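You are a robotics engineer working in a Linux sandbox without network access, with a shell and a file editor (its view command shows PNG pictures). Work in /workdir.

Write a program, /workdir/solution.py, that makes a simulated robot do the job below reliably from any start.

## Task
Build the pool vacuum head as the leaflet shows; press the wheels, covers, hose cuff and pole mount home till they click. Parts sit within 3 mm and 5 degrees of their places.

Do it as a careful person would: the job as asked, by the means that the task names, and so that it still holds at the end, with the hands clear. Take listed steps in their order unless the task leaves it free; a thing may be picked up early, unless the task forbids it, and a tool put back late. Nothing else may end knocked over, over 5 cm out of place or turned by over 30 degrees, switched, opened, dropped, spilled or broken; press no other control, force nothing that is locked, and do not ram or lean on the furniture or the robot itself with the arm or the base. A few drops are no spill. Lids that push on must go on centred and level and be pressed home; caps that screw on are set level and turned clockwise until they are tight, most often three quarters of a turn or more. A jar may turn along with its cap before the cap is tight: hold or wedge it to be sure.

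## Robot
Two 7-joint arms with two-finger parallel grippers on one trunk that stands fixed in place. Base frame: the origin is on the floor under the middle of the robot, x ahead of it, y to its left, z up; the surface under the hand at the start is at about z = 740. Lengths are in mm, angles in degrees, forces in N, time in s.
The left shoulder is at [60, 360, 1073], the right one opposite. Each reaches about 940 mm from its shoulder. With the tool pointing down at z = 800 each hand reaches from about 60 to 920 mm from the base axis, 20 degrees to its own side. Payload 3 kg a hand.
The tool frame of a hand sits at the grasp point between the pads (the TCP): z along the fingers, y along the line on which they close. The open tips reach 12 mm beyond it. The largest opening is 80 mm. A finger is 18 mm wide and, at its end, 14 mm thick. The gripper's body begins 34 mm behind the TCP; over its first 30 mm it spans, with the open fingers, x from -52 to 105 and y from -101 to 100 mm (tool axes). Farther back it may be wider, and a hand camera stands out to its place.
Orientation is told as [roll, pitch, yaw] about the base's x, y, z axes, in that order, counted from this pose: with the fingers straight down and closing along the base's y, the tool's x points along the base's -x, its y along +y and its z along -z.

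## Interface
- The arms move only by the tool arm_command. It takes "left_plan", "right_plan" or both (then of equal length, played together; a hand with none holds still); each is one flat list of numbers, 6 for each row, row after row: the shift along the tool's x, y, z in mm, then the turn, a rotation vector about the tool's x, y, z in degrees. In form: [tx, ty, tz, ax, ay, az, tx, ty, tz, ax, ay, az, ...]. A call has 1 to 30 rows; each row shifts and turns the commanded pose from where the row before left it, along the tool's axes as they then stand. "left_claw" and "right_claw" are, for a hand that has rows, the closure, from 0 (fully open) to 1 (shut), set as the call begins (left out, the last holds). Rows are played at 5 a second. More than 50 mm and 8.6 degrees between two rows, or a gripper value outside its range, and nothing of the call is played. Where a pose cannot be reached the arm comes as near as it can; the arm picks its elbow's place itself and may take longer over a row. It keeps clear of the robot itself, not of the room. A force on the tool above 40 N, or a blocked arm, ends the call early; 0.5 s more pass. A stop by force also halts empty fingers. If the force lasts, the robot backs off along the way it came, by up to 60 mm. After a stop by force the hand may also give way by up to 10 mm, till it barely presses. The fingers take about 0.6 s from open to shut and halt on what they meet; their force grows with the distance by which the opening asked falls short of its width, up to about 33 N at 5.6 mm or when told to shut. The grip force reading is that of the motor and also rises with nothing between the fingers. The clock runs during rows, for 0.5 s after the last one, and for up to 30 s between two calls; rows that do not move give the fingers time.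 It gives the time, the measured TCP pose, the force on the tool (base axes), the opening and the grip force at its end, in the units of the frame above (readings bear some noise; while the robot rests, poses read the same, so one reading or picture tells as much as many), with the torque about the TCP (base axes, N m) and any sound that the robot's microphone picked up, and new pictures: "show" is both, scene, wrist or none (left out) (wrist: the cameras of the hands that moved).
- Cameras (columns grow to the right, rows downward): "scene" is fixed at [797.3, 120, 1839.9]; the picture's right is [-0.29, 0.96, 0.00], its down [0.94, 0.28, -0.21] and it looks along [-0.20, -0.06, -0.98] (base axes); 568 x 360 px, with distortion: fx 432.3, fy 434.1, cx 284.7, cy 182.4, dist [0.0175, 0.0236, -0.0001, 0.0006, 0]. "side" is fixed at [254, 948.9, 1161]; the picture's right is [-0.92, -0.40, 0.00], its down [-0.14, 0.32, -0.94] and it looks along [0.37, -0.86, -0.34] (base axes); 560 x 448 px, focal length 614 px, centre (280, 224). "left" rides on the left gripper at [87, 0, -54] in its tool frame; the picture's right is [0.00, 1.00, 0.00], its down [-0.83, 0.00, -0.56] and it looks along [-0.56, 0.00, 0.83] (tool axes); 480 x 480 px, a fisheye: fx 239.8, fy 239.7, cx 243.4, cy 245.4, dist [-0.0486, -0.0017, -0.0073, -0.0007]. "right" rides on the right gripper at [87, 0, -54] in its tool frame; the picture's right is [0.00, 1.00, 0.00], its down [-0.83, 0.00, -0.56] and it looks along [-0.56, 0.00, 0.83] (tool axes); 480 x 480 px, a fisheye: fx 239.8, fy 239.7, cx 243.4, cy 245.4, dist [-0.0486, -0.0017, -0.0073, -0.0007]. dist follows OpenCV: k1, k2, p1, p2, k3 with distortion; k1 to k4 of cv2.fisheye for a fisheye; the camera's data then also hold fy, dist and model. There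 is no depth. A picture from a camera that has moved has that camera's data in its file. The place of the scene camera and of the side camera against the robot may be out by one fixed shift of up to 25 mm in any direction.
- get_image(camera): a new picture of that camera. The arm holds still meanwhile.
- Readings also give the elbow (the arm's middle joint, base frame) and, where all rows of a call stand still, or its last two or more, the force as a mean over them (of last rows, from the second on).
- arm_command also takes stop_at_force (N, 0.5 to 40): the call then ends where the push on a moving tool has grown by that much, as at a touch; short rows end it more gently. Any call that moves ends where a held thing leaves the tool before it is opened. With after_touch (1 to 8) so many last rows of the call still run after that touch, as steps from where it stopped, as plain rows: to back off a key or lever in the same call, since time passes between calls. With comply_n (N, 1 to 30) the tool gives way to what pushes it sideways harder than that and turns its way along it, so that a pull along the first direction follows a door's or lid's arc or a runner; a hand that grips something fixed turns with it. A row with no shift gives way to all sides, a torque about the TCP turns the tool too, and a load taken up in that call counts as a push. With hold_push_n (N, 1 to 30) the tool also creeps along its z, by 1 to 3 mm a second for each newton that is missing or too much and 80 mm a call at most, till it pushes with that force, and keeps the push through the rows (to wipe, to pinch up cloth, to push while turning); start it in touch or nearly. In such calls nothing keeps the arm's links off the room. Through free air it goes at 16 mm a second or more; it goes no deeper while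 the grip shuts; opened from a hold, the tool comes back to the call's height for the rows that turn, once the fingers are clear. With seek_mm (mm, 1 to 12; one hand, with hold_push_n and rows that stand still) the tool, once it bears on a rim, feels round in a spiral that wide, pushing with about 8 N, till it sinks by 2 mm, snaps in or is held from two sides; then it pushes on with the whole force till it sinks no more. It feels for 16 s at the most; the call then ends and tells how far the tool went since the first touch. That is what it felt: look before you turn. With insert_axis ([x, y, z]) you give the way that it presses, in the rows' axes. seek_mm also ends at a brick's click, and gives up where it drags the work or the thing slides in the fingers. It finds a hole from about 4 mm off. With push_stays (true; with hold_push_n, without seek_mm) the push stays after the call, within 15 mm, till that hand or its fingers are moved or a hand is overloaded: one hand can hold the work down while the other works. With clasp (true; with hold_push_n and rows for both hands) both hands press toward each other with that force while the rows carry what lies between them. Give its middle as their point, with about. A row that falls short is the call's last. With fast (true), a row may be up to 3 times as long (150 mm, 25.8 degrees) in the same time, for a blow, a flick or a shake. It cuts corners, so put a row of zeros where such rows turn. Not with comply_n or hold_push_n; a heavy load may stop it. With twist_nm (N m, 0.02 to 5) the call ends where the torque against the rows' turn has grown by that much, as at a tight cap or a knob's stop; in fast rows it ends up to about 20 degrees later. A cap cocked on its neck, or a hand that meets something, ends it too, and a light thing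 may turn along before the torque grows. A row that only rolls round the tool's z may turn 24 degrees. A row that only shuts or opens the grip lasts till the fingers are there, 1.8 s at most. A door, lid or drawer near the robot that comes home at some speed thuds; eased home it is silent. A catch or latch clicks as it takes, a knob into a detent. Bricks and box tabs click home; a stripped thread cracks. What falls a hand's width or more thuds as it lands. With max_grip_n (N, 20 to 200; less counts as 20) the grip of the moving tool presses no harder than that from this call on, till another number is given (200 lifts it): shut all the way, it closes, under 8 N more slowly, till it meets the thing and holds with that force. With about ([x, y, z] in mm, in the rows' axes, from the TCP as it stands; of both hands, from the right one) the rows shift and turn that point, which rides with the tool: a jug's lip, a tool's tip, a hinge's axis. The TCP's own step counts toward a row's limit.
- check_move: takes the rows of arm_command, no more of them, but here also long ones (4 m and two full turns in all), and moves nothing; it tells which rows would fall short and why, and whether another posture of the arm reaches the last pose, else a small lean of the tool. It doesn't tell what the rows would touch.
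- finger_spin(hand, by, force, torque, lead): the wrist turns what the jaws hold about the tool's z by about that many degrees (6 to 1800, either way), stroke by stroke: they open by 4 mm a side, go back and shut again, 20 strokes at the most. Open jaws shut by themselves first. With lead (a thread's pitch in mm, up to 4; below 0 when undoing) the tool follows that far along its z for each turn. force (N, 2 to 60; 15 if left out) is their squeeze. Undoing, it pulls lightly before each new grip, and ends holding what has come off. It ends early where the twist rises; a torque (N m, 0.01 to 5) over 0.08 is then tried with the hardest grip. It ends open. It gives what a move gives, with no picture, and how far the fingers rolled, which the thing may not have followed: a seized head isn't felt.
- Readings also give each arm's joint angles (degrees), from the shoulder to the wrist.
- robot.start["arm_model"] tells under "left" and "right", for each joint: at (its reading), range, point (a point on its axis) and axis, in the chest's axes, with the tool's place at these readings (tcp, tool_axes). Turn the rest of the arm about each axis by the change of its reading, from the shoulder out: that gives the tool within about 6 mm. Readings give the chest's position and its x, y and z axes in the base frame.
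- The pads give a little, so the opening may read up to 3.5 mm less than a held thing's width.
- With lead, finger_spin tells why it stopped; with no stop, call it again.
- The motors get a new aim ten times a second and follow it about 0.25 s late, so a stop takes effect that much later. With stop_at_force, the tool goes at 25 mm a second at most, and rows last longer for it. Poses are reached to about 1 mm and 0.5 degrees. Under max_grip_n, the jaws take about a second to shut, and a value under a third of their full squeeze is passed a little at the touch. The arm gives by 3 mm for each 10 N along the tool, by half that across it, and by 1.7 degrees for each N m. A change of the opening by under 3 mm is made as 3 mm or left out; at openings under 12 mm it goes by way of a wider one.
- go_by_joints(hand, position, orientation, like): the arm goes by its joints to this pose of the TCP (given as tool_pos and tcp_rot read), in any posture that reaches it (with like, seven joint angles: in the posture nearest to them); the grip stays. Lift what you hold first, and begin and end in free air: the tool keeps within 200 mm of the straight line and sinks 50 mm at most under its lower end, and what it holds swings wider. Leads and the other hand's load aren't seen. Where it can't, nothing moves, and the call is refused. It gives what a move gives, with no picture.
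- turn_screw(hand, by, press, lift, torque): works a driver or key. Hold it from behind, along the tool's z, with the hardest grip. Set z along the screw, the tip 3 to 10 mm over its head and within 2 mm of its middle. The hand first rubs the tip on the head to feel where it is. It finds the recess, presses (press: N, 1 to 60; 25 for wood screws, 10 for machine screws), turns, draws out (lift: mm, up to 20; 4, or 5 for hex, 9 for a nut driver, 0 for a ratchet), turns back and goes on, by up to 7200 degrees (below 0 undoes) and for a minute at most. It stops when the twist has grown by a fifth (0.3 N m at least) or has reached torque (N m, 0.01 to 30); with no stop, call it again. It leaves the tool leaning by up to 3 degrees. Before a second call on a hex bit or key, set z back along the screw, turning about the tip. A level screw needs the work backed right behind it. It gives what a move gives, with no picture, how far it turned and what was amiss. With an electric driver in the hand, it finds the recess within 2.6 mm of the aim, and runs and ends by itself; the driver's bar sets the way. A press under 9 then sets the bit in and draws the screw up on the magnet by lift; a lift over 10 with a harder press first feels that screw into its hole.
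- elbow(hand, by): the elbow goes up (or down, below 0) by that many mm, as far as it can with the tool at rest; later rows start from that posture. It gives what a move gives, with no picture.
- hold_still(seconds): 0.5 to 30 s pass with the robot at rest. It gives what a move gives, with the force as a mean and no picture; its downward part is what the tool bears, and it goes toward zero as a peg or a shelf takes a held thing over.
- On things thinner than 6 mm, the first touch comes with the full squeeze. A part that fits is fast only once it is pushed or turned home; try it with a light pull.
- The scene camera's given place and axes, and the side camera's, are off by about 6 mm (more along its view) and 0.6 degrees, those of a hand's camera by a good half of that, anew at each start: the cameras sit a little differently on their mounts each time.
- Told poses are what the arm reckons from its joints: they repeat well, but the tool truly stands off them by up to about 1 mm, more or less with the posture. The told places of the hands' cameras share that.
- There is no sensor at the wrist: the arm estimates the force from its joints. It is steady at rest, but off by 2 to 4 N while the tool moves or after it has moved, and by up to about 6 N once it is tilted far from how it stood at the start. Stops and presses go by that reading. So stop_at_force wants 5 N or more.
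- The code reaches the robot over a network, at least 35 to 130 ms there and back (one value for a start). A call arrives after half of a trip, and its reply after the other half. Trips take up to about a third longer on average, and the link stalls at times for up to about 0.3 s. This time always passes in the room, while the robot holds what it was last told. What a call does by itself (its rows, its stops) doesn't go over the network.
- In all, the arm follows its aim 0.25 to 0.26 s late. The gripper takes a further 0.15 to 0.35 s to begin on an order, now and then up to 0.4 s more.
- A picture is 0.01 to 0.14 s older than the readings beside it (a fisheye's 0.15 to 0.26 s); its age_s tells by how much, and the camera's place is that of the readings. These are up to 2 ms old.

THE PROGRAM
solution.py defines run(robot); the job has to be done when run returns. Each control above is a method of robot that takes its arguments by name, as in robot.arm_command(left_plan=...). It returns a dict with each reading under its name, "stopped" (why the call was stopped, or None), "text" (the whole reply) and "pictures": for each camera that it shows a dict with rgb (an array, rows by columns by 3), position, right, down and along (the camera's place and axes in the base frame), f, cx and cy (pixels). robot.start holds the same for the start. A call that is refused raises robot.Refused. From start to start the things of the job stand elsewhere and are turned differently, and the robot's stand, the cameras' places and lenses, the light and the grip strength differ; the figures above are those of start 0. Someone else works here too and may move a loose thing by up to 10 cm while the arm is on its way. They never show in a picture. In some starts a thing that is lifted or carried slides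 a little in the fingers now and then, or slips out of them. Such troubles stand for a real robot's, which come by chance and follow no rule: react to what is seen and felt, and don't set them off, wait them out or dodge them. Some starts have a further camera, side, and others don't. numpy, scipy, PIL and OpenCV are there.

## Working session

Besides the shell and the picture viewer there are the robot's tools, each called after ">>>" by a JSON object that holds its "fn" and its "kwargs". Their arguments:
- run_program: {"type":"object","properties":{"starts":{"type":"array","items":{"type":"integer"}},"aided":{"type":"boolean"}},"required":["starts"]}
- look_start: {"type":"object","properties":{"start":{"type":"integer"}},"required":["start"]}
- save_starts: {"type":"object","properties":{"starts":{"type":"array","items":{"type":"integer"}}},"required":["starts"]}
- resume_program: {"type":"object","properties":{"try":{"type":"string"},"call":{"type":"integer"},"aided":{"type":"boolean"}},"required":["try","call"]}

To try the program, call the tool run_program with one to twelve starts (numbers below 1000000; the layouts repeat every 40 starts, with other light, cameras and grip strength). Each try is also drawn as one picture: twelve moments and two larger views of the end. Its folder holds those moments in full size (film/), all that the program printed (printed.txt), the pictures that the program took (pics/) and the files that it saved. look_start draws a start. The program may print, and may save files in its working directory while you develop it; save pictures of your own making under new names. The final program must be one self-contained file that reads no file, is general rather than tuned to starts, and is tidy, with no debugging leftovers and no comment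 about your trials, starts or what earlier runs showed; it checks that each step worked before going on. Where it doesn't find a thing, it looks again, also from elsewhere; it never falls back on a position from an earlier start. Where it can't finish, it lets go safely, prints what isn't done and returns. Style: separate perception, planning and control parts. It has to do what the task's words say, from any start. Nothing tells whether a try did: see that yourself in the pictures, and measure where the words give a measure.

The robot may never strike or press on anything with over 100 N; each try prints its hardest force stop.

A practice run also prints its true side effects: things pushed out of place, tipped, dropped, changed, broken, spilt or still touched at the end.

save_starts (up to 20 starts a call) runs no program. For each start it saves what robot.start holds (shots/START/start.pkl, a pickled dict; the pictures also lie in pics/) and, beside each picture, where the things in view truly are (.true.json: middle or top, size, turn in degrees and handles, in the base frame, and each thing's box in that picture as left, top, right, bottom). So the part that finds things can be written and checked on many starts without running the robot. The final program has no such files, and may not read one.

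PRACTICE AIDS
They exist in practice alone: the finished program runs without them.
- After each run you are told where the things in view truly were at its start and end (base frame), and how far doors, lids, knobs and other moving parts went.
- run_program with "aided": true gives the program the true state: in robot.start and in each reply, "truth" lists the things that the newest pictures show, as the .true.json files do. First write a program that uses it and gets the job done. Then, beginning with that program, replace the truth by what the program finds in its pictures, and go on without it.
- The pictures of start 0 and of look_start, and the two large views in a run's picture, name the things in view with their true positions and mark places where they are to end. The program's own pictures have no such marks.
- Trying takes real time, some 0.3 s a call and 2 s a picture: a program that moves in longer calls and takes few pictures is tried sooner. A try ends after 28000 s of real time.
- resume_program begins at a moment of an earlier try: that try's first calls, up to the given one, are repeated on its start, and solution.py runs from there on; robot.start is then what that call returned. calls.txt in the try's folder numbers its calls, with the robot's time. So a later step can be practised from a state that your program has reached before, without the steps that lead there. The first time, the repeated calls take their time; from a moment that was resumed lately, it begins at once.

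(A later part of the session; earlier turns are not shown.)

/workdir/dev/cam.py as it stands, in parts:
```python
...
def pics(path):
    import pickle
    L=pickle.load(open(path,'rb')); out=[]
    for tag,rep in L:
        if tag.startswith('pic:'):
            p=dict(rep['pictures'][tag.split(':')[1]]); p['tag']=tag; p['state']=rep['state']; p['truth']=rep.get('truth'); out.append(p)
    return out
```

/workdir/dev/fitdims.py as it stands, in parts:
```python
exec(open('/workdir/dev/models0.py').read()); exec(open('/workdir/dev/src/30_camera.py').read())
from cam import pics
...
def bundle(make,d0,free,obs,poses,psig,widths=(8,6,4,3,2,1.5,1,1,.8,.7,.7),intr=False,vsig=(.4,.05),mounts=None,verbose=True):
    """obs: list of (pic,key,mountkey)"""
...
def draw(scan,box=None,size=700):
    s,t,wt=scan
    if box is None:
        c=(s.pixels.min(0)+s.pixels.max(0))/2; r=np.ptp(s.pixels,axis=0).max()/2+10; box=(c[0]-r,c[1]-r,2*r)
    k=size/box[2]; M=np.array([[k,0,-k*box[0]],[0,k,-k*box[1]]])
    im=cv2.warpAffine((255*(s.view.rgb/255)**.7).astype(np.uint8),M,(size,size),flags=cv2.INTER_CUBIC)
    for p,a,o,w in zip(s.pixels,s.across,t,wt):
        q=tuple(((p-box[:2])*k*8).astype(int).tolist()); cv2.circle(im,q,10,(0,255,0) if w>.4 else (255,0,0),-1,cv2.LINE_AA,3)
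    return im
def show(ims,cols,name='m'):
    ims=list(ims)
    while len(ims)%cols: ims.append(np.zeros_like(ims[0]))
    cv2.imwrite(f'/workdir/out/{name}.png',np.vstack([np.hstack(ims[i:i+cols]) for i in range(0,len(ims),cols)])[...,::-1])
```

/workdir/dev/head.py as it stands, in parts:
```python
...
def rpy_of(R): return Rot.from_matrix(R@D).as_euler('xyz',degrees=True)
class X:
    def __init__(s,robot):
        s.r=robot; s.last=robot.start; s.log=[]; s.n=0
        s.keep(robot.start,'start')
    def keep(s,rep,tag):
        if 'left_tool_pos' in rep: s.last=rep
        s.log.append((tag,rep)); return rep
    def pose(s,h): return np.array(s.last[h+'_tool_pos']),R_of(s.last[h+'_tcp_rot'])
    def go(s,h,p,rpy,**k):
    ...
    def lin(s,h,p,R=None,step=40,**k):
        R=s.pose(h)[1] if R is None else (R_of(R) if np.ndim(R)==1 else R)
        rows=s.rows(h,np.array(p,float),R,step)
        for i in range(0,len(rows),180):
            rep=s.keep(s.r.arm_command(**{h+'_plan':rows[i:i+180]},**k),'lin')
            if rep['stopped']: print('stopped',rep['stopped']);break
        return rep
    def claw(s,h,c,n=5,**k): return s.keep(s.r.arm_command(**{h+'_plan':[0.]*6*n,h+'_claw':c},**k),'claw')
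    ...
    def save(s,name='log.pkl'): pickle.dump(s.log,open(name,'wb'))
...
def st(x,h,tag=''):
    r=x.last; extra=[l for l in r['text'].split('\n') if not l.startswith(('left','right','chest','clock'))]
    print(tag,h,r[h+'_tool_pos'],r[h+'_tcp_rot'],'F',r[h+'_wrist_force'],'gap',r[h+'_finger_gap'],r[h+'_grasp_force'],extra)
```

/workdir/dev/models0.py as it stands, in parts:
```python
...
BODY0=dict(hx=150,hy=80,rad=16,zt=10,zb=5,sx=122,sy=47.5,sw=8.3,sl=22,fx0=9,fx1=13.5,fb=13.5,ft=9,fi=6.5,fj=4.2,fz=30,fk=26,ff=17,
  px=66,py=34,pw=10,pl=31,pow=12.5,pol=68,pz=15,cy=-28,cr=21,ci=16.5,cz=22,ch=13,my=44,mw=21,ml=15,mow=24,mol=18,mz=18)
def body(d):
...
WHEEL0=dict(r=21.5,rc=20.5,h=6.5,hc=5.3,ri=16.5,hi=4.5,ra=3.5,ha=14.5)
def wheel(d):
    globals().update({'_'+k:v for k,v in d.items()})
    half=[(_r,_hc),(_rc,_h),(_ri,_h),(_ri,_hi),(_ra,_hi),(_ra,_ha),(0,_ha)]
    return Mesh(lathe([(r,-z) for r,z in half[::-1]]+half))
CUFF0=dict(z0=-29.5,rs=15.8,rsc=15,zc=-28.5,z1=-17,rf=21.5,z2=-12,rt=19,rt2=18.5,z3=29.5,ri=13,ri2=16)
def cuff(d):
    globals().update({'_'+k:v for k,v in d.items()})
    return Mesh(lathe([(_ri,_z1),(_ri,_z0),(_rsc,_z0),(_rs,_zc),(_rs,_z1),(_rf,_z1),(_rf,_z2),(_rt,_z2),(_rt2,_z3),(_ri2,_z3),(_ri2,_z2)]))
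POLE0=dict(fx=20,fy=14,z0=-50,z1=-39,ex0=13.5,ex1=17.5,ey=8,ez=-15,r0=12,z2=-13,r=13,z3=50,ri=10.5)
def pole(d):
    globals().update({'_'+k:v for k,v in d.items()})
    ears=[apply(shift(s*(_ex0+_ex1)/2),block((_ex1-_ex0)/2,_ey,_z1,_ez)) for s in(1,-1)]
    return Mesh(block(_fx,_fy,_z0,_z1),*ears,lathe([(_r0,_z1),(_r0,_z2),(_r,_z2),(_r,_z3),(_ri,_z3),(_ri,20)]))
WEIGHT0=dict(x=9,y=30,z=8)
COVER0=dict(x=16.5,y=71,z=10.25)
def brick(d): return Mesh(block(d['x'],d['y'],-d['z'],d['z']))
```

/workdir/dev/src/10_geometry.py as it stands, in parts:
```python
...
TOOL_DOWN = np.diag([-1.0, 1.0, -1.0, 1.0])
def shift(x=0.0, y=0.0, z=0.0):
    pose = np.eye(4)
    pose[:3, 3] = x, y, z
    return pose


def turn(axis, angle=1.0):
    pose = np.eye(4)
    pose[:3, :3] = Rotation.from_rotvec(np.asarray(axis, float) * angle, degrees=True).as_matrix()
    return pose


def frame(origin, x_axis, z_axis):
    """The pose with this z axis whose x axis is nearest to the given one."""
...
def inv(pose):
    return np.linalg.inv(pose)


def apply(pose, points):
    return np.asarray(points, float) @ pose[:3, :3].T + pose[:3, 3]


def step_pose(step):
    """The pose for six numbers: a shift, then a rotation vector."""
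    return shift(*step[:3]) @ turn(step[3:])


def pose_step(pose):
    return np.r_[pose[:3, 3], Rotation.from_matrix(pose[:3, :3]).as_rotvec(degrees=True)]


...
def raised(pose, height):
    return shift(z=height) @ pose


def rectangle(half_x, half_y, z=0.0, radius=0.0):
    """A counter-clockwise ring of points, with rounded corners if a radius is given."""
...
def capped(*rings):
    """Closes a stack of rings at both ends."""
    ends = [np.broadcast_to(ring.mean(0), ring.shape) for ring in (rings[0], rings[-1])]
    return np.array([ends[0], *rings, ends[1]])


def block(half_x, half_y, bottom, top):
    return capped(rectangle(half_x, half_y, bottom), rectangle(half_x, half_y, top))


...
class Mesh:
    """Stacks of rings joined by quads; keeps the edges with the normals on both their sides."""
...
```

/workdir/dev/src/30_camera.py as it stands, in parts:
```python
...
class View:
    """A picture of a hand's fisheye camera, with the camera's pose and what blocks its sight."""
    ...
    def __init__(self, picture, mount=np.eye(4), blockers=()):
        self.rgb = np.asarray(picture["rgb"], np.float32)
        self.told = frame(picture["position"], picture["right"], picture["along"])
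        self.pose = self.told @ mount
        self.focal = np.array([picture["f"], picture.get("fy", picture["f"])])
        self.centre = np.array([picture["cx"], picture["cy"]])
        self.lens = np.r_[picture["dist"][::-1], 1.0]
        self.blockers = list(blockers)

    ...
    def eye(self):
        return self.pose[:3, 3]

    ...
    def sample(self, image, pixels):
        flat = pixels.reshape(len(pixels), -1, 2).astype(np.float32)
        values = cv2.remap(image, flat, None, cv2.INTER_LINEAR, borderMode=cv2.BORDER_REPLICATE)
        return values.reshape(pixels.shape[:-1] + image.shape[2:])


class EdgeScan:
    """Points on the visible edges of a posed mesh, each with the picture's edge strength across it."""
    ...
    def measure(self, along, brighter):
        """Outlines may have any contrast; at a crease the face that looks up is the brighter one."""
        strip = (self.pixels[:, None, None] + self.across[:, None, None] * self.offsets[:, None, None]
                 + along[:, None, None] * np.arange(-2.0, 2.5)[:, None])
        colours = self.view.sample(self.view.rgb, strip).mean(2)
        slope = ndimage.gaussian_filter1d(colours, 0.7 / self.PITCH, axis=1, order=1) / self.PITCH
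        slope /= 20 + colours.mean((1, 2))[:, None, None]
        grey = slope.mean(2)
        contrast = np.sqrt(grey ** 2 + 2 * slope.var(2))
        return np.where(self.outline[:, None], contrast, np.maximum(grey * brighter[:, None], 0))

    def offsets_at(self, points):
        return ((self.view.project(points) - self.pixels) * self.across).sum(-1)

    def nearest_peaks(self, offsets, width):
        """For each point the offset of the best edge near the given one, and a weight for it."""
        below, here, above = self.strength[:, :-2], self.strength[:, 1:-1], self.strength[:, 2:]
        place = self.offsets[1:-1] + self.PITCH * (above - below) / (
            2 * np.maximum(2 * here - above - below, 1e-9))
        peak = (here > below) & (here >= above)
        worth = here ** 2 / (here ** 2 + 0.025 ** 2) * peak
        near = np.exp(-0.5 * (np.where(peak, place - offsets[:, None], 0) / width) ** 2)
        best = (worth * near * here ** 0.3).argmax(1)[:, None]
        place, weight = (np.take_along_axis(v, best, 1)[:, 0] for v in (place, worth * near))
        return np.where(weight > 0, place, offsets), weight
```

```bash
cd /workdir/dev; cat > t.py <<'E'
from fitdims import *
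import pickle
A=pics('../runs/004_start3/log.pkl');B=pics('../runs/005_start3/log.pkl')
_,m=pickle.load(open('body.pkl','rb'))
W=(8,6,5,4,4,3,3,2,2,1.5,1.5,1,1,1,.8,.7)
out=[]
print('cuff');d,_,sc=bundle(cuff,CUFF0,list(CUFF0),[(p,'c','L') for p in A[23:26]],{'c':shift(663,370,761)@turn(Z,3)@turn(Y,-94)},[2,2,1,3,3,3],widths=W,mounts=m); out+=[draw(s,size=380) for s in sc[:2]]
print('pole');d,_,sc=bundle(pole,POLE0,list(POLE0),[(p,'c','L') for p in A[26:29]],{'c':shift(426,105,754)@turn(Z,-5)@turn(X,89)},[2,2,1,3,3,3],widths=W,mounts=m); out+=[draw(s,size=380) for s in sc[:2]]
print('wheel');d,_,sc=bundle(wheel,WHEEL0,list(WHEEL0),[(p,'a','L') for p in B[10:12]]+[(A[i],'b','R') for i in(5,15)]+[(B[i],'c','R') for i in(31,)]+[(B[24],'d','L')],{'a':shift(374,237,754.5),'b':shift(771,24,754.5),'c':shift(520,-50,878)@turn(Y,90),'d':shift(520,0,900)@turn(X,-45)},[2,2,2,1,1,1],widths=W,mounts=m); out+=[draw(sc[i],size=380) for i in (0,4)]
print('weight');d,_,sc=bundle(brick,WEIGHT0,list(WEIGHT0),[(A[i],'a','R') for i in(11,17,19,16)],{'a':shift(674,-182,748)@turn(Z,-86)},[2,2,1,.1,.1,1],widths=W,mounts=m); out+=[draw(sc[0],size=380)]
print('cover');d,_,sc=bundle(brick,COVER0,list(COVER0),[(A[i],'a','R') for i in(1,3,15,11)],{'a':shift(769,-122,750.2)@turn(Z,1)},[2,2,1,.1,.1,1],widths=W,mounts=m); out+=[draw(sc[1],size=380)]
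show(out,4)
E
time python3 t.py
```

```text
cuff
z0=-28.79? rs=15.80? rsc=15.28? zc=-28.50? z1=-25.91? rf=17.99 z2=-13.94? rt=18.94 rt2=17.32 z3=32.36? ri=13.00? ri2=16.69?
rms [0.56, 0.46, 0.55] w [0.4, 0.5, 0.42]
c [ 3.21  1.06 -1.77 -0.2   3.9   0.4 ]
view sd [0.17 0.18 0.41 0.02 0.   0.01]
pole
fx=19.39 fy=12.25 z0=-50.21? z1=-38.08? ex0=13.42 ex1=17.53 ey=7.95 ez=-15.51? r0=12.54 z2=-10.36? r=13.62 z3=48.74? ri=11.27?
rms [0.34, 0.33, 0.34] w [0.79, 0.8, 0.74]
c [-0.39 -0.64  0.73  0.32  0.08  0.03]
view sd [0.13 0.15 0.32 0.02 0.01 0.05]
wheel
r=21.70 rc=20.70 h=6.91 hc=5.89 ri=16.89 hi=3.52 ra=3.24 ha=14.21
rms [0.33, 0.33, 0.31, 0.43, 0.34, 0.41] w [0.71, 0.63, 0.73, 0.66, 0.82, 0.55]
a [-1.03  0.46  0.75  0.15  0.25  0.06]
b [-0.84  0.35  1.31 -0.19  1.16  0.04]
c [-0.79 -1.05  2.52  0.01 -0.08  0.19]
d [ 0.73  1.65  0.74  0.98  0.04 -0.11]
view sd [0.21 0.36 0.16 0.02 0.01 0.  ]
weight
x=8.34 y=29.81 z=7.58
rms [0.43, 0.28, 0.49, 0.46] w [0.73, 0.83, 0.66, 0.68]
a [-0.23  0.11  0.12 -0.08 -0.09  0.65]
view sd [0.31 0.28 0.21 0.01 0.01 0.02]
cover
x=16.22 y=71.33? z=9.88
rms [0.15, 0.13, 0.21, 0.23] w [0.94, 0.94, 0.88, 0.9]
a [ 0.72 -0.36 -0.8  -0.01 -0.07 -0.17]
view sd [0.28 0.49 0.14 0.02 0.01 0.02]
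real	0m2.686s
user	0m3.542s
sys	0m0.088s
```

View /workdir/out/m.png

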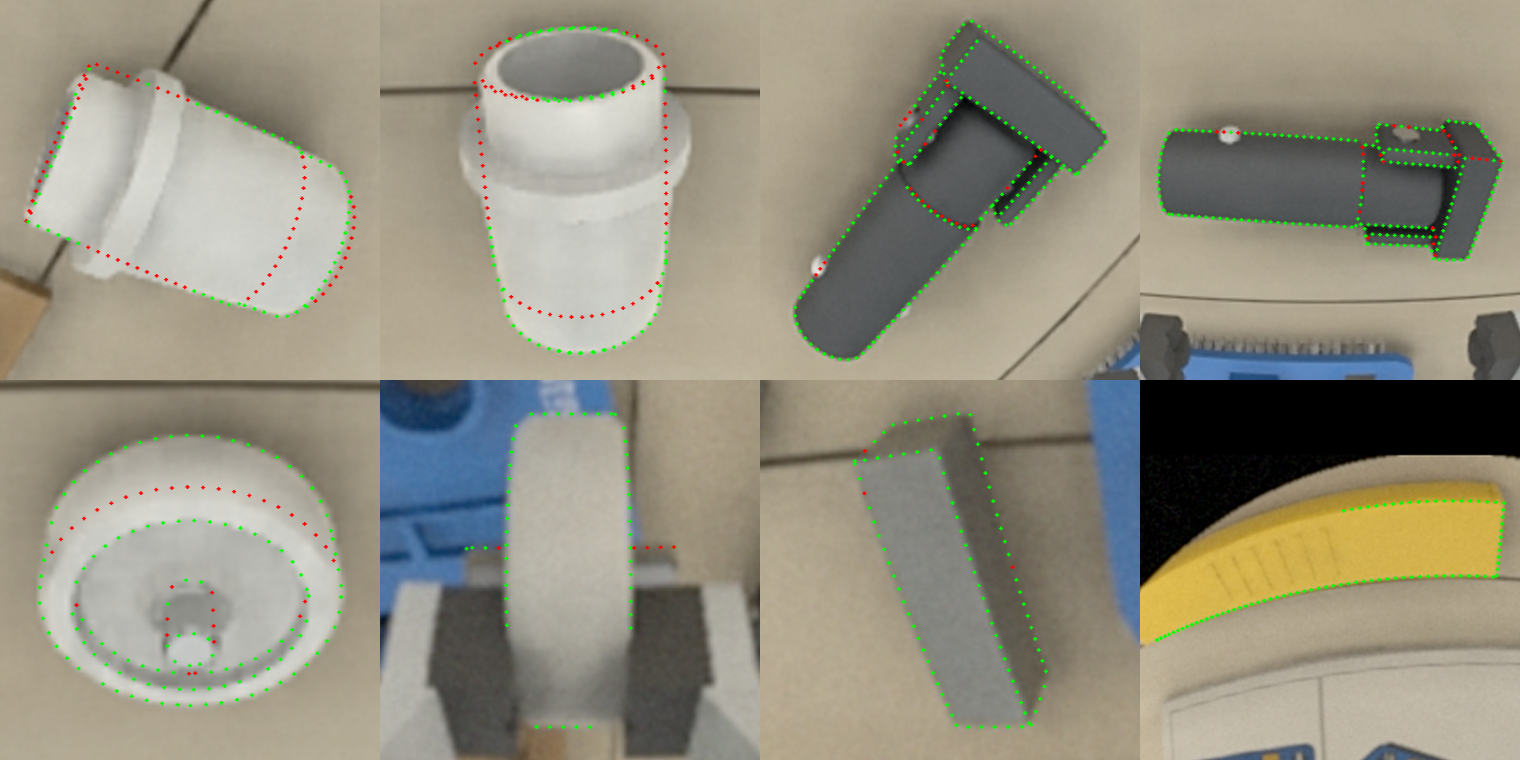

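```bash
cd /workdir/dev; python3 - <<'E'
s=open('src/30_camera.py').read()
s=s.replace('self.rgb = np.asarray(picture["rgb"], np.float32)','self.light = (np.asarray(picture["rgb"], np.float32) / 255) ** 2.2')
s=s.replace('self.view.sample(self.view.rgb, strip)','self.view.sample(self.view.light, strip)')
s=s.replace("slope /= 20 + colours.mean((1, 2))[:, None, None]","slope /= 0.04 + 2.2 * colours.mean((1, 2))[:, None, None]")
open('src/30_camera.py','w').write(s)
s=open('fitdims.py').read()
s=s.replace("(255*(s.view.rgb/255)**.7)","(255*s.view.light**.33)")
open('fitdims.py','w').write(s)
s=open('t.py').read()
s=s.replace("turn(Y,-94)","turn(Y,94)").replace("_,m=pickle.load(open('body.pkl','rb'))","""d,m=pickle.load(open('body.pkl','rb'))
obs=[(p,'b0','R') for p in A[8:23]]+[(p,'b0','L') for p in B[:4]]+[(p,'b1','L') for p in B[4:10]]
poses={'b0':shift(610,0,740)@turn(Z,-90),'b1':shift(591,9,740)@turn(Z,-79)}
d,m,sc=bundle(body,d,[k for k in BODY0 if k not in('fz','ch')],obs,poses,[3,3,.01,.01,.01,1],intr=False,widths=(8,6,5,4,4,4,3.1,3.1,3.1,1.5,1,1,1,1,.8,.8,.7,.7,.7))
pickle.dump((d,m),open('body2.pkl','wb'))""")
open('t.py','w').write(s)
E
time python3 t.py | grep -v '^rms\|^view'
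```

```text
hx=150.35 hy=80.25 rad=16.22 zt=13.07 zb=8.29 sx=122.22 sy=46.13 sw=8.24 sl=22.12 fx0=8.29 fx1=13.50 fb=12.96 ft=8.93 fi=6.15 fj=4.31 fk=26.27 ff=18.93 px=68.13 py=33.79 pw=10.03 pl=31.07 pow=12.62 pol=67.49 pz=18.88 cy=-26.19 cr=20.32 ci=16.76 cz=24.83 my=42.61 mw=20.62 ml=14.98 mow=23.23 mol=17.81 mz=21.88
b0 [ 0.1   0.28  0.   -0.01 -0.01  0.1 ]
b1 [-0.4   0.58 -0.   -0.01  0.01 -0.42]
L [-0.91, -3.57, -7.94, -0.27, 0.34, 0.21, -0.0, 0.0, 0.0]
R [1.6, 1.68, 2.8, -0.03, -0.19, 0.1, 0.0, 0.0, 0.0]
cuff
z0=-29.93? rs=16.06 rsc=14.14 zc=-28.10? z1=-17.08? rf=21.67 z2=-11.54? rt=19.24 rt2=18.12 z3=29.16? ri=13.96 ri2=16.00?
c [-0.27  0.98 -0.76  1.07  0.37 -0.18]
pole
fx=19.50 fy=12.38 z0=-50.24? z1=-38.20? ex0=13.69 ex1=17.58 ey=8.10 ez=-15.41? r0=12.42 z2=-10.24? r=13.72 z3=48.74? ri=11.55?
c [-0.38 -0.65  0.86  0.18  0.21 -0.01]
wheel
r=21.48 rc=20.52 h=6.93 hc=6.05 ri=16.90 hi=3.39 ra=3.08 ha=14.24
a [-1.15  0.43  0.98  0.17  0.26  0.1 ]
b [-0.96  0.43  1.46 -0.14  1.38 -0.23]
c [-0.86  0.35  0.51 -0.24  0.09  0.31]
d [0.7  2.14 0.83 1.06 0.05 0.02]
weight
x=8.29 y=29.81 z=7.78
a [-0.19  0.24 -0.02 -0.07 -0.07  0.71]
cover
x=16.14 y=71.32? z=9.99
a [ 0.65 -0.25 -0.87 -0.   -0.05 -0.15]
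real	0m18.385s
user	0m31.488s
sys	0m0.230s
```

```bash
cd /workdir/dev; cat >> src/30_camera.py <<'E'


@dataclass
class Fit:
    """A pose found in pictures, and the share of the model's edges that the pictures bear out."""
    pose: np.ndarray
    support: float
    count: int


def fit_edges(mesh, pose, views, spread, reach=6.0, axes=np.eye(4), spacing=4.0):
    """Moves a mesh till its edges lie on those in the pictures.

    spread says how far the given pose may be out, along and about the axes; reach, in pixels.
    """
    pivot = shift(*pose[:3, 3])
    pivot[:3, :3] = axes[:3, :3]
    local = inv(pivot) @ pose
    spread = np.asarray(spread, float)
    trials = np.random.default_rng(0).normal(size=(1500, 6)) * np.linspace(0, 1.5, 1500)[:, None]
    step, weights = np.zeros(6), np.zeros(0)
    for stage, widths in enumerate([(2.0, 1.5, 1.2), (1.5, 1.0, 1.0), (1.0, 0.8, 0.8)]):
        here = pivot @ step_pose(step) @ local
        scans = [EdgeScan(view, mesh, here, 4 if stage else reach + 3, spacing) for view in views]
        scans = [scan for scan in scans if len(scan.points)]
        if not scans:
            return Fit(pose, 0.0, 0)
        nudged = [pivot @ step_pose(step + 0.01 * one) @ local for one in np.eye(6)]
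        slopes = [np.column_stack([scan.offsets_at(apply(p, scan.points)) for p in nudged]) / 0.01
                  for scan in scans]
        slope, change = np.vstack(slopes), np.zeros(6)
        if stage == 0:
            change = likeliest_step(scans, slopes, trials, spread)
        for width in widths:
            peaks = [scan.nearest_peaks(s @ change, width) for scan, s in zip(scans, slopes)]
            places, weights = (np.concatenate(v) for v in zip(*peaks))
            weighted = slope.T * weights / (0.8 * width) ** 2
            change = np.linalg.solve(weighted @ slope + np.diag(spread ** -2),
                                     weighted @ places - step / spread ** 2)
        step = step + change
    return Fit(pivot @ step_pose(step) @ local, float(weights.mean()), len(weights))


def likeliest_step(scans, slopes, trials, spread):
    """Of many trial steps, in ever narrower clouds, the one that puts most points on edges."""
    centre = np.zeros(6)
    for scale, blur in ((1.0, 2.0), (0.35, 1.3), (0.12, 0.8)):
        steps = centre + scale * trials * spread
        score = -0.5 * ((steps / spread) ** 2).sum(1)
        for scan, slope in zip(scans, slopes):
            worth = scan.blurred_worth(blur)
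            index = np.rint((slope @ steps.T - scan.offsets[0]) / scan.PITCH).astype(int)
            score += np.take_along_axis(worth, np.clip(index, 0, worth.shape[1] - 1), 1).sum(0)
        centre = steps[score.argmax()]
    return centre
E
python3 - <<'E'
s=open('src/30_camera.py').read()
old=s[s.index("    def nearest_peaks"):s.index("\n\n@dataclass\nclass Fit")]
new='''    def peaks(self):
        """Where the strength has its local peaks, and how much of a true edge each one is."""
        below, here, above = self.strength[:, :-2], self.strength[:, 1:-1], self.strength[:, 2:]
        peak = (here > below) & (here >= above)
        between = np.where(peak, (above - below) / (2 * np.maximum(2 * here - above - below, 1e-9)), 0)
        return self.offsets[1:-1] + self.PITCH * between, peak * here ** 2 / (here ** 2 + 0.025 ** 2)

    def nearest_peaks(self, offsets, width):
        """For each point the offset of the best edge near the given one, and a weight for it."""
        place, worth = self.peaks()
        worth = worth * np.exp(-0.5 * ((place - offsets[:, None]) / width) ** 2)
        best = (worth * self.strength[:, 1:-1] ** 0.3).argmax(1)[:, None]
        place, weight = (np.take_along_axis(v, best, 1)[:, 0] for v in (place, worth))
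        return np.where(weight > 0, place, offsets), weight

    def blurred_worth(self, blur):
        """For each point and offset, how good the best edge near that offset is."""
        worth = np.pad(self.peaks()[1] * np.minimum(self.strength[:, 1:-1] / 0.1, 1) ** 0.3, ((0, 0), (1, 1)))
        taps = np.arange(-3 * blur, 3 * blur + 0.01, self.PITCH)
        spread = ndimage.grey_dilation(np.log(worth + 1e-3), structure=-0.5 * (taps[None] / blur) ** 2)
        return np.pad(np.exp(spread)[:, 1:-1], ((0, 0), (1, 1)))
'''
s=s.replace(old,new).replace("taps = np.arange(-3 * blur, 3 * blur + 0.01, self.PITCH)","taps = self.PITCH * np.arange(-round(3 * blur / self.PITCH), round(3 * blur / self.PITCH) + 1)")
open('src/30_camera.py','w').write(s)
E
cd ..; (cat dev/head.py | sed 's/\bX(robot)/Exp(robot)/; s/^class X:/class Exp:/'; cat dev/src/10_geometry.py; tail -n +2 dev/models0.py; cat dev/src/30_camera.py) > dev/head2.py
python3 - <<'E' >> dev/head2.py
import pickle
d,m=pickle.load(open('/workdir/dev/body2.pkl','rb'))
print('BD=',{k:round(float(v),2) for k,v in d.items()}); print('MT={"left":step_pose(np.array(%s)),"right":step_pose(np.array(%s))}'%(m['L'][:6].round(3).tolist(),m['R'][:6].round(3).tolist()))
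E
cp dev/head2.py solution.py; cat >> solution.py <<'E'
def run(robot):
    x=Exp(robot)
    try: go(x)
    finally: x.save()
def T_of(x,h):
    p,R=x.pose(h);T=shift(*p);T[:3,:3]=R;return T
def gj(x,h,T):
    x.go(h,T[:3,3],rpy_of(T[:3,:3]),like=[float(v) for v in best(h,T[:3,3],T[:3,:3])[0]])
def ln(x,h,T,**k): return x.lin(h,T[:3,3],T[:3,:3],**k)
def shot(x,h,tag):
    x.keep(x.r.arm_command(**{h+'_plan':[0.]*6}),'w'); return x.pic(h,tag)['pictures'][h]
def dn(p,yaw=0,pitch=0): return shift(*p)@turn(Z,yaw)@turn(Y,pitch)@TOOL_DOWN
def opening(w): return float(1-w/80)
BM=body(BD)
def hand(g): return Mesh(capped(rectangle(21,104,-95),rectangle(21,104,-33)),*[apply(shift(0,s*(g/2+7.5)),block(9.5,7.5,-34,12.5)) for s in(1,-1)],*[apply(shift(0,s*(g/2+14)),block(11,14,-34,0)) for s in(1,-1)])
def insert(x,h,B,mesh,inh,seat,entry,width,force,tag):
    gj(x,h,raised(B@seat@inv(inh),60))
    for hgt in (entry+15,entry+2):
        ln(x,h,raised(B@seat@inv(inh),hgt))
        pic=shot(x,h,tag); T=T_of(x,h); H=(hand(x.last[h+'_finger_gap']),T)
        f=fit_edges(mesh,T@inh,[View(pic,MT[h],[H])],[2,1,2,.5,2,2 if tag=='pole' else .5],axes=T); d=pose_step(inv(T)@f.pose@inv(inh)); inh=inv(T)@f.pose
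        g=fit_edges(BM,B,[View(pic,MT[h],[H,(mesh,f.pose)])],[2,2,1,.2,.2,.7],spacing=6); e=pose_step(inv(B)@g.pose); B=g.pose
        print(tag,'inh',d.round(1),round(f.support,2),'body',e.round(1),round(g.support,2))
    G=B@seat@inv(inh)
    def s(t): r=x.last; print('  ',t,pose_step(inv(G)@T_of(x,h)).round(1),'F',r[h+'_wrist_force'],r[h+'_finger_gap'],r['stopped'],[l for l in r['text'].split('\n') if not l.startswith(('left','right','chest','clock'))])
    ln(x,h,raised(G,entry+1));s('pre')
    ln(x,h,raised(G,-2),step=2,stop_at_force=6);s('touch')
    if force:
        for F in (10,force):
            x.keep(x.r.arm_command(**{h+'_plan':[0.]*6*6},hold_push_n=F),'push');s('push%d'%F)
    x.claw(h,opening(width+10));s('open')
    ln(x,h,raised(G,50)); shot(x,h,tag+'_done'); ln(x,h,raised(G,100))
    return B
def pick(x,h,G,w,tag):
    gj(x,h,raised(G,100)); x.claw(h,opening(min(80,w+20)))
    ln(x,h,raised(G,35)); shot(x,h,tag+'_pre'); ln(x,h,G,stop_at_force=8); x.claw(h,1); st(x,h,tag); ln(x,h,raised(G,100)); shot(x,h,tag+'_held')
def over(x,part_in_L,part_in_R,w):
    rel=part_in_L@inv(part_in_R); zl,zr=Z,rel[:3,2]
    A=frame((0,0,0),zr-zl,zl+zr); TL=frame((500,0,900),Y,-Z)@inv(A); TR=TL@rel
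    gj(x,'left',TL); gj(x,'right',TR@shift(z=-90)); x.claw('right',opening(w+18)); ln(x,'right',TR,stop_at_force=8); x.claw('right',1); st(x,'right','took')
    x.claw('left',0.2); ln(x,'left',TL@shift(z=-90)); shot(x,'left','given'); gj(x,'left',dn((450,330,950)))
def go(x):
    B=shift(610,0,740)@turn(Z,-90)
    for p,y in(((482,-136),0),((482,-136),60),((482,-136),-60)):
        gj(x,'right',dn(p+(800,),y)@shift(x=-30)); shot(x,'right','wgt')
    for y,p in((0,(568,-419)),(100,(568,-419)),(-60,(568,-419))):
        gj(x,'right',dn(p+(830,),y)@shift(x=-30)); shot(x,'right','cov')
    gj(x,'right',dn((450,-300,950)))
    G=dn((374,237,758)); pick(x,'left',G,43,'wheel')
    inL=shift(z=3.5); inR=shift(z=22.5)@turn(X,90)
    over(x,inv(inL@np.eye(4))@np.eye(4) if 0 else inL, inv(frame((-22.5,0,0),Y,X)),14)
    inh=inv(frame((-22.5,0,0),Y,X))
    seat=shift(122,-46,22.2)@frame((0,0,0),-Z,X)
    if (B@seat@inv(inh))[0,0]>0: seat=seat@turn(X,180)
    B=insert(x,'right',B,wheel(dict(r=21.5,rc=20.5,h=6.9,hc=6,ri=16.9,hi=3.4,ra=3.1,ha=14.3)),inh,seat,21,14,25,'wheel')
    for c,yaw,sy in(((674,-182),-86,1),((619,-247),-42,-1)):
        P=shift(*c,748)@turn(Z,yaw); G=dn(c+(760,),yaw+90); pick(x,'right',G,18,'weight')
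        B=insert(x,'right',B,brick(dict(x=8.4,y=29.9,z=7.9)),inv(G)@P,shift(68,sy*33.75,21),6,18,0,'weight')
    P=shift(568,-419,750.2)@turn(Z,12); G=dn((568,-419,759),102-180); pick(x,'right',G,33,'cover')
    B=insert(x,'right',B,brick(dict(x=16.3,y=71,z=10.2)),inv(G)@P,shift(68,0,23.2)@turn(Z,180),16,33,25,'cover')
    gj(x,'right',dn((450,-300,950)))
    P=shift(663,370,761)@turn(Z,3)@turn(Y,94); gl=frame((0,0,-2),-Z,X); pick(x,'left',P@gl,38,'cuff')
    gr=frame((0,0,23),X,-Z); over(x,inv(gl),inv(gr),37)
    cm=cuff(dict(z0=-29.6,rs=16,rsc=14.3,zc=-28,z1=-17,rf=21.6,z2=-11.5,rt=19.2,rt2=18.1,z3=29.3,ri=13.9,ri2=16))
    B=insert(x,'right',B,cm,inv(gr),shift(0,-26.1,41.9)@turn(Z,-90),12.5,37,25,'cuff')
    gj(x,'right',dn((450,-300,950)))
    P=shift(426,105,754)@turn(Z,-5)@turn(X,89); gl=frame((0,0,2),-Z,-Y); pick(x,'left',P@gl,27,'pole')
    gr=frame((0,0,45),-Y,-Z); over(x,inv(gl),inv(gr),30)
    pm=pole(dict(fx=19.5,fy=12.4,z0=-50,z1=-38,ex0=13.7,ex1=17.6,ey=8.1,ez=-15.4,r0=12.4,z2=-10.2,r=13.7,z3=49,ri=11.5))
    B=insert(x,'right',B,pm,inv(gr),shift(0,42.6,63),9,30,25,'pole')
    print(x.last['text'])
E
python3 - <<'E'
exec(open('/workdir/solution.py').read())
B=shift(610,0,740)@turn(Z,-90)
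def chk(h,T): print(h,best(h,T[:3,3],T[:3,:3]))
for gl,gr,P,seat in((inv(shift(z=3.5)),frame((-22.5,0,0),Y,X),dn((374,237,754.5)),shift(122,-46,22.2)@frame((0,0,0),-Z,X)),(frame((0,0,-2),-Z,X),frame((0,0,23),X,-Z),shift(663,370,761)@turn(Z,3)@turn(Y,94),shift(0,-26.1,41.9)@turn(Z,-90)),(frame((0,0,2),-Z,-Y),frame((0,0,45),-Y,-Z),shift(426,105,754)@turn(Z,-5)@turn(X,89),shift(0,42.6,63))):
    rel=inv(gl)@gr; zl,zr=Z,rel[:3,2]
    A=frame((0,0,0),zr-zl,zl+zr); TL=frame((500,0,900),Y,-Z)@inv(A); TR=TL@rel
    print((P@gl)[:3,2].round(2),TL[:3,0].round(2),TR[:3,0].round(2),(B@seat@gr)[:3,[0,2]].round(1).T.tolist()); chk('left',P@gl);chk('left',TL);chk('right',TR);chk('right',B@seat@gr)
E
```

```text
[ 0.  0. -1.] [ 0.    0.71 -0.71] [1. 0. 0.] [[1.0, 0.0, 0.0], [0.0, 0.0, -1.0]]
left (array([-14.1,  20.9,  20.5, 157.2, -66. ,   7.9,  71. ]), np.float64(4.41))
left (array([  16.7,   16.2,   18.3,  130.5,   79.8,   31.9, -127. ]), np.float64(1.51))
right (array([ -44. ,   46.1,   72.5,  140.2,   -3.5,    7.5, -161. ]), np.float64(2.66))
right (array([  16.3,   30.7,    8.1,  124.2,   -9.6,   25.6, -148. ]), np.float64(0.12))
[-0.07 -0.   -1.  ] [ 0.    0.71 -0.71] [ 0.   -0.71 -0.71] [[-1.0, -0.0, 0.0], [0.0, 0.0, -1.0]]
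left (array([ -1.2,  39.4,   0.2, 110.6,  -0. ,  34. ,   2. ]), np.float64(0.0))
left (array([  16.7,   16.2,   18.3,  130.5,   79.8,   31.9, -127. ]), np.float64(1.51))
right (array([  11.9,   12.6,   21. ,  132.9,   77. ,   33.6, -125. ]), np.float64(1.42))
right (array([ 25. ,  37.6,   9.8, 107. , -10.1,  36.2,  41. ]), np.float64(0.23))
[-0.   -0.02 -1.  ] [ 0.    0.71 -0.71] [ 0.   -0.71 -0.71] [[-1.0, -0.0, 0.0], [0.0, 0.0, -1.0]]
left (array([ 18.1,  26.2,  12. , 143.9, -23.5,  10.9, -43. ]), np.float64(0.5))
left (array([  16.7,   16.2,   18.3,  130.5,   79.8,   31.9, -127. ]), np.float64(1.51))
right (array([  16.5,    9.6,   14.6,  134.3,   76.1,   36.4, -124. ]), np.float64(1.34))
right (array([23.6, 41.3,  9.1, 92.3, -8.2, 47.1, 36. ]), np.float64(0.2))
```

```bash
cd /workdir; sed -i 's/frame((-22.5,0,0),Y,X)/frame((-22.5,0,0),-Y,X)/g' solution.py
```

```text
(no output)
```

>>> {"fn": "run_program", "kwargs": {"starts": [3], "aided": true}}

```text
start 3: the program ran to its end; ended at 272 s after 203 calls; force stops 0; side effects: none; picture: runs/006_start3/film.png
truly, at the start (base frame, mm): vacuum head body middle [610.0, 0.0, 755.0], turned -90.0 degrees; ballast weight middle [687.0, -362.0, 748.0], turned -59.0 degrees; ballast weight middle [674.0, -182.0, 748.0], turned -86.0 degrees; ballast weight middle [619.0, -247.0, 748.0], turned -42.0 degrees; ballast weight middle [482.0, -136.0, 748.0], turned -144.0 degrees; wheel middle [780.0, 217.0, 754.0], turned -17.0 degrees; wheel middle [771.0, 24.0, 754.0], turned -78.0 degrees; wheel middle [374.0, 237.0, 754.0], turned -26.0 degrees; wheel middle [710.0, 243.0, 754.0], turned 112.0 degrees; weight cover middle [769.0, -122.0, 750.0], turned 1.0 degrees; weight cover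 middle [568.0, -419.0, 750.0], turned 12.0 degrees; hose cuff middle [663.0, 370.0, 761.0], turned 3.0 degrees; pole mount middle [426.0, 105.0, 754.0], turned -5.0 degrees; wheel holder middle [590.0, 255.0, 758.0], turned -90.0 degrees; leaflet middle [936.0, -22.0, 873.0], turned -87.0 degrees
truly, at the end (base frame, mm): vacuum head body middle [620.0, 2.0, 755.0], turned -88.0 degrees; ballast weight middle [687.0, -362.0, 748.0], turned -59.0 degrees; ballast weight middle [655.0, -66.0, 764.0], turned -88.0 degrees; ballast weight middle [589.0, -68.0, 761.0], turned -89.0 degrees; ballast weight middle [482.0, -136.0, 748.0], turned -144.0 degrees; wheel middle [780.0, 217.0, 754.0], turned -17.0 degrees; wheel middle [773.0, 27.0, 755.0], turned -129.0 degrees; wheel middle [578.0, -122.0, 763.0], turned 92.0 degrees; wheel middle [710.0, 243.0, 754.0], turned 112.0 degrees; weight cover middle [769.0, -122.0, 750.0], turned 1.0 degrees; weight cover middle [622.0, -65.0, 768.0], turned 92.0 degrees; hose cuff middle [594.0, 1.0, 783.0], turned 2.0 degrees; pole mount middle [714.0, 5.0, 773.0], turned -88.0 degrees; wheel holder middle [590.0, 255.0, 758.0], turned -90.0 degrees; leaflet middle [936.0, -22.0, 873.0], turned -87.0 degrees
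hanged by as much as was asked; the commanded pose now lies on the row's line, as far along as the tool got ["stopped in row 9 (right hand): the force on the tool changed by as much as was asked; the commanded pose now lies on the row's line, as far along as the tool got"]
   push10 [-0.8  0.5 -1.4  0.2 -0.2  0. ] F [-2.7, -1.0, 9.3] 36.9 None []
   push25 [-1.7  0.8 -0.3  0.1 -0.2  0. ] F [-6.7, -4.3, 24.5] 36.9 None ['heard: snap']
   open [-1.6  0.6 -0.3  0.1 -0.3  0. ] F [-1.2, 0.2, -1.6] 46.7 None []
pole left [426.2, 103.2, 753.7] [0.3, -0.7, -95.0] F [0.4, 0.8, 0.9] gap 26.2 36.6 []
took right [500.0, -30.7, 930.6] [-0.1, -45.1, 89.9] F [1.7, -0.9, 1.6] gap 27.0 36.9 []
pole inh [ 1.9  0.8 -2.8  0.3  0.7  2.5] 0.49 body [-0.1  1.  -0.3 -0.   0.  -0.1] 0.53
pole inh [-0.4 -0.1  0.5 -0.2  1.  -0.6] 0.51 body [-0.  -0.4  0.2  0.   0.  -0. ] 0.52
   pre [ -0.1   0.4 -11.3   0.2   0.3   0. ] F [-2.4, -1.8, 4.3] 27.0 None []
stopped stopped in row 4 (right hand): the force on the tool changed by as much as was asked; the commanded pose now lies on the row's line, as far along as the tool got
   touch [ -0.5   0.5 -11.1   0.1   0.1   0. ] F [-0.9, 0.5, 1.3] 27.0 stopped in row 4 (right hand): the force on the tool changed by as much as was asked; the commanded pose now lies on the row's line, as far along as the tool got ["stopped in row 4 (right hand): the force on the tool changed by as much as was asked; the commanded pose now lies on the row's line, as far along as the tool got"]
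   push10 [ -1.2   0.6 -11.1   0.1  -0.1   0.1] F [-2.3, -0.4, 10.0] 27.0 None []
   push25 [ -4.6   0.4 -10.3  -0.2  -0.6  -0.1] F [1.0, -2.3, 23.7] 27.0 None []
   open [ -4.5   0.5 -10.4  -0.2  -0.6  -0.1] F [-0.9, -0.3, 0.5] 39.9 None []
clock: 271.6
left_tool_pos: [450.2, 329.9, 949.8]
left_tcp_rot: [-0.1, 0.1, -0.2]
left_wrist_force: [0.6, 0.0, 0.0]
left_ft_torque: [0.03, 0.04, -0.16]
left_finger_gap: 64.2
left_grasp_force: 0.0
left_joint angles: [2.6, -15.6, 1.9, 155.8, 0.9, 39.8, 3.6]
left_elbow: [54.0, 358.0, 1400.1]
right_tool_pos: [664.6, 2.6, 945.4]
right_tcp_rot: [0.3, -1.3, 4.0]
right_wrist_force: [-1.2, -0.7, 0.1]
right_ft_torque: [0.06, -0.23, 0.01]
right_finger_gap: 39.9
right_grasp_force: 0.0
right_joint angles: [23.0, 34.3, 9.8, 88.8, -7.0, 56.2, 31.0]
right_elbow: [279.9, -251.0, 1287.8]
right joints allow a turn about the tool's z of: [100.0, -260.0]
chest position: [0.1, -0.1, 1072.9]
chest axes: [[1.0, 0.0, -0.0002], [0.0, 1.0, 0.0], [0.0002, 0.0, 1.0]]
```

```bash
cd /workdir; cat runs/006_start3/printed.txt | cut -c1-170 | head -48
```

```text
wheel left [374.5, 237.2, 758.2] [0.0, -0.3, 0.2] F [-0.5, 0.5, 0.8] gap 42.9 37.2 []
took right [499.8, -19.2, 913.7] [45.1, 0.1, -0.1] F [-0.6, -1.0, 0.7] gap 12.9 37.1 []
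wheel inh [-0.6  0.6  1.7  0.2  0.9  0.1] 0.82 body [ 0.2  6.4 -0.2  0.2 -0.1  1.2] 0.57
wheel inh [-0.8 -0.1 -0.2 -0.1  1.2 -0.3] 0.81 body [-0.8  0.2  0.  -0.1 -0.   0.5] 0.73
   pre [ -1.   -0.1 -22.4  -0.3  -0.    0.2] F [-1.8, -0.8, -1.0] 12.9 None []
stopped stopped in row 13 (right hand): the force on the tool changed by as much as was asked; the commanded pose now lies on the row's line, as far along as the tool got
   touch [ 0.  -0.1 -0.3  0.3 -0.   0.2] F [-1.4, -0.9, -0.1] 12.9 stopped in row 13 (right hand): the force on the tool changed by as much as was asked; the commanded po
   push10 [-0.5  0.1 -0.3  0.3 -0.   0.1] F [-5.0, -2.9, 10.9] 12.9 None []
   push25 [-1.5  0.4 -0.2  0.3 -0.2  0.1] F [-7.6, -5.6, 23.1] 12.9 None []
   open [-1.8  0.6 -0.3  0.3 -0.   0.1] F [-1.9, -0.8, -0.9] 23.9 None []
weight right [673.9, -182.5, 759.6] [0.2, -0.2, 3.8] F [-2.3, -0.5, -0.4] gap 17.5 36.9 []
weight inh [ 0.   0.8 -0.6 -0.2 -2.9 -0.1] 0.61 body [-1.1  1.4 -0.3 -0.1  0.1  0.3] 0.63
weight inh [-0.5 -0.2 -0.2  0.1 -0.2  0.2] 0.64 body [ 0.3  0.4  0.   0.  -0.  -0. ] 0.61
   pre [ 0.5  0.4 -7.5  0.2 -0.   0. ] F [-1.2, 0.8, -1.7] 17.5 None []
stopped stopped in row 3 (right hand): the force on the tool changed by as much as was asked; the commanded pose now lies on the row's line, as far along as the tool got
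   touch [-0.  -0.2 -5.   0.2 -0.   0. ] F [-1.2, -0.7, -1.2] 17.5 stopped in row 3 (right hand): the force on the tool changed by as much as was asked; the commanded pos
   open [-0.  -0.2 -5.   0.2 -0.   0.5] F [-1.0, -0.8, 0.7] 27.7 None []
weight right [619.4, -247.1, 760.6] [0.0, 0.1, 48.4] F [-0.9, 0.0, -0.1] gap 17.5 37.3 []
weight inh [ 0.8  1.2 -1.1  0.2 -4.1 -0.7] 0.62 body [-0.4  0.   0.4 -0.  -0.   0. ] 0.62
weight inh [ 0.9 -0.1 -1.6 -0.2 -1.  -0.1] 0.75 body [-0.2  0.2 -0.1  0.1 -0.  -0. ] 0.61
   pre [-0.1 -0.4 -6.9  0.2 -0.2  0. ] F [-1.1, 0.9, -2.1] 17.5 None []
stopped stopped in row 3 (right hand): the force on the tool changed by as much as was asked; the commanded pose now lies on the row's line, as far along as the tool got
   touch [-0.5 -0.4 -5.9  0.2 -0.2  0. ] F [-1.6, 0.1, -0.8] 17.5 stopped in row 3 (right hand): the force on the tool changed by as much as was asked; the commanded pose
   open [-0.5 -0.4 -5.9  0.2 -0.2  0. ] F [-1.3, 0.2, -0.6] 27.7 None []
cover right [568.7, -419.9, 759.2] [0.3, 0.0, -78.0] F [-0.9, 0.4, -0.7] gap 31.9 36.9 []
cover inh [-0.1  0.5  0.8  0.2 -0.1 -0.3] 0.81 body [-0.1 -0.3 -0.3 -0.1 -0.   0.1] 0.63
cover inh [ 0.   0.1  0.2  0.  -0.   0. ] 0.77 body [ 0.4  0.5  0.1  0.1 -0.  -0. ] 0.62
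   pre [  0.2  -0.1 -16.5   0.    0.3  -0.1] F [-1.1, -0.2, -1.0] 31.9 None []
stopped stopped in row 9 (right hand): the force on the tool changed by as much as was asked; the commanded pose now lies on the row's line, as far along as the tool got
   touch [-0.4  0.2 -5.6  0.  -0.1  0.3] F [-1.2, 0.8, 1.1] 31.9 stopped in row 9 (right hand): the force on the tool changed by as much as was asked; the commanded pose 
   push10 [-0.9  0.5 -5.6  0.2 -0.1  0.3] F [-5.1, -1.3, 10.7] 31.9 None []
   push25 [-1.   0.5 -5.1  0.4 -0.2  0.3] F [-8.2, -2.0, 24.3] 31.9 None []
   open [-1.   0.4 -5.2  0.4 -0.2  0.3] F [-1.1, 0.1, -0.6] 42.9 None []
cuff left [661.1, 369.8, 761.5] [-0.2, 4.2, 3.0] F [-0.1, 0.8, 1.8] gap 35.7 36.9 []
took right [500.2, -18.5, 917.7] [-0.3, -45.0, 90.0] F [0.8, 0.5, 0.9] gap 36.9 37.3 []
cuff inh [0.7 0.5 1.2 0.3 0.1 0.1] 0.5 body [ 0.5  0.2  0.1 -0.2  0.1  0.1] 0.55
cuff inh [ 0.1  0.1 -0.6 -0.  -0.1  0. ] 0.5 body [-0.2  0.1  0.3 -0.1  0.  -0. ] 0.52
   pre [  0.3   0.3 -14.    0.1  -0.1   0. ] F [-0.5, 0.7, 0.5] 36.9 None []
stopped stopped in row 9 (right hand): the force on the tool changed by as much as was asked; the commanded pose now lies on the row's line, as far along as the tool got
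   touch [-0.4  0.2 -1.6  0.1 -0.1  0. ] F [-1.4, 1.0, -0.2] 36.9 stopped in row 9 (right hand): the force on the tool changed by as much as was asked; the commanded pose
   push10 [-0.8  0.5 -1.4  0.2 -0.2  0. ] F [-2.7, -1.0, 9.3] 36.9 None []
   push25 [-1.7  0.8 -0.3  0.1 -0.2  0. ] F [-6.7, -4.3, 24.5] 36.9 None ['heard: snap']
   open [-1.6  0.6 -0.3  0.1 -0.3  0. ] F [-1.2, 0.2, -1.6] 46.7 None []
pole left [426.2, 103.2, 753.7] [0.3, -0.7, -95.0] F [0.4, 0.8, 0.9] gap 26.2 36.6 []
took right [500.0, -30.7, 930.6] [-0.1, -45.1, 89.9] F [1.7, -0.9, 1.6] gap 27.0 36.9 []
pole inh [ 1.9  0.8 -2.8  0.3  0.7  2.5] 0.49 body [-0.1  1.  -0.3 -0.   0.  -0.1] 0.53
pole inh [-0.4 -0.1  0.5 -0.2  1.  -0.6] 0.51 body [-0.  -0.4  0.2  0.   0.  -0. ] 0.52
   pre [ -0.1   0.4 -11.3   0.2   0.3   0. ] F [-2.4, -1.8, 4.3] 27.0 None []
```

```bash
cd /workdir/dev; python3 - <<'E'
from fitdims import *
P=pics('../runs/006_start3/log.pkl')
print([(i,p['tag'].split(':')[2]) for i,p in enumerate(P)])
g=lambda i:(255*(i/255.)**0.75).astype(np.uint8)
def cr(i,x,y,w): return g(cv2.resize(P[i]['rgb'][y-w//2:y+w//2,x-w//2:x+w//2],(500,500),interpolation=cv2.INTER_CUBIC))
ix=lambda t:[i for i,p in enumerate(P) if p['tag'].endswith(':'+t)]
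show([cr(ix('wheel')[1],243,280,200),cr(ix('wheel_done')[0],243,240,200),cr(ix('weight')[1],243,290,200),cr(ix('weight_done')[0],243,240,200),cr(ix('weight_pre')[0],243,280,140),cr(ix('pole')[1],243,280,220)],3)
E
```

```text
[(0, 'wgt'), (1, 'wgt'), (2, 'wgt'), (3, 'cov'), (4, 'cov'), (5, 'cov'), (6, 'wheel_pre'), (7, 'wheel_held'), (8, 'given'), (9, 'wheel'), (10, 'wheel'), (11, 'wheel_done'), (12, 'weight_pre'), (13, 'weight_held'), (14, 'weight'), (15, 'weight'), (16, 'weight_done'), (17, 'weight_pre'), (18, 'weight_held'), (19, 'weight'), (20, 'weight'), (21, 'weight_done'), (22, 'cover_pre'), (23, 'cover_held'), (24, 'cover'), (25, 'cover'), (26, 'cover_done'), (27, 'cuff_pre'), (28, 'cuff_held'), (29, 'given'), (30, 'cuff'), (31, 'cuff'), (32, 'cuff_done'), (33, 'pole_pre'), (34, 'pole_held'), (35, 'given'), (36, 'pole'), (37, 'pole'), (38, 'pole_done')]
```

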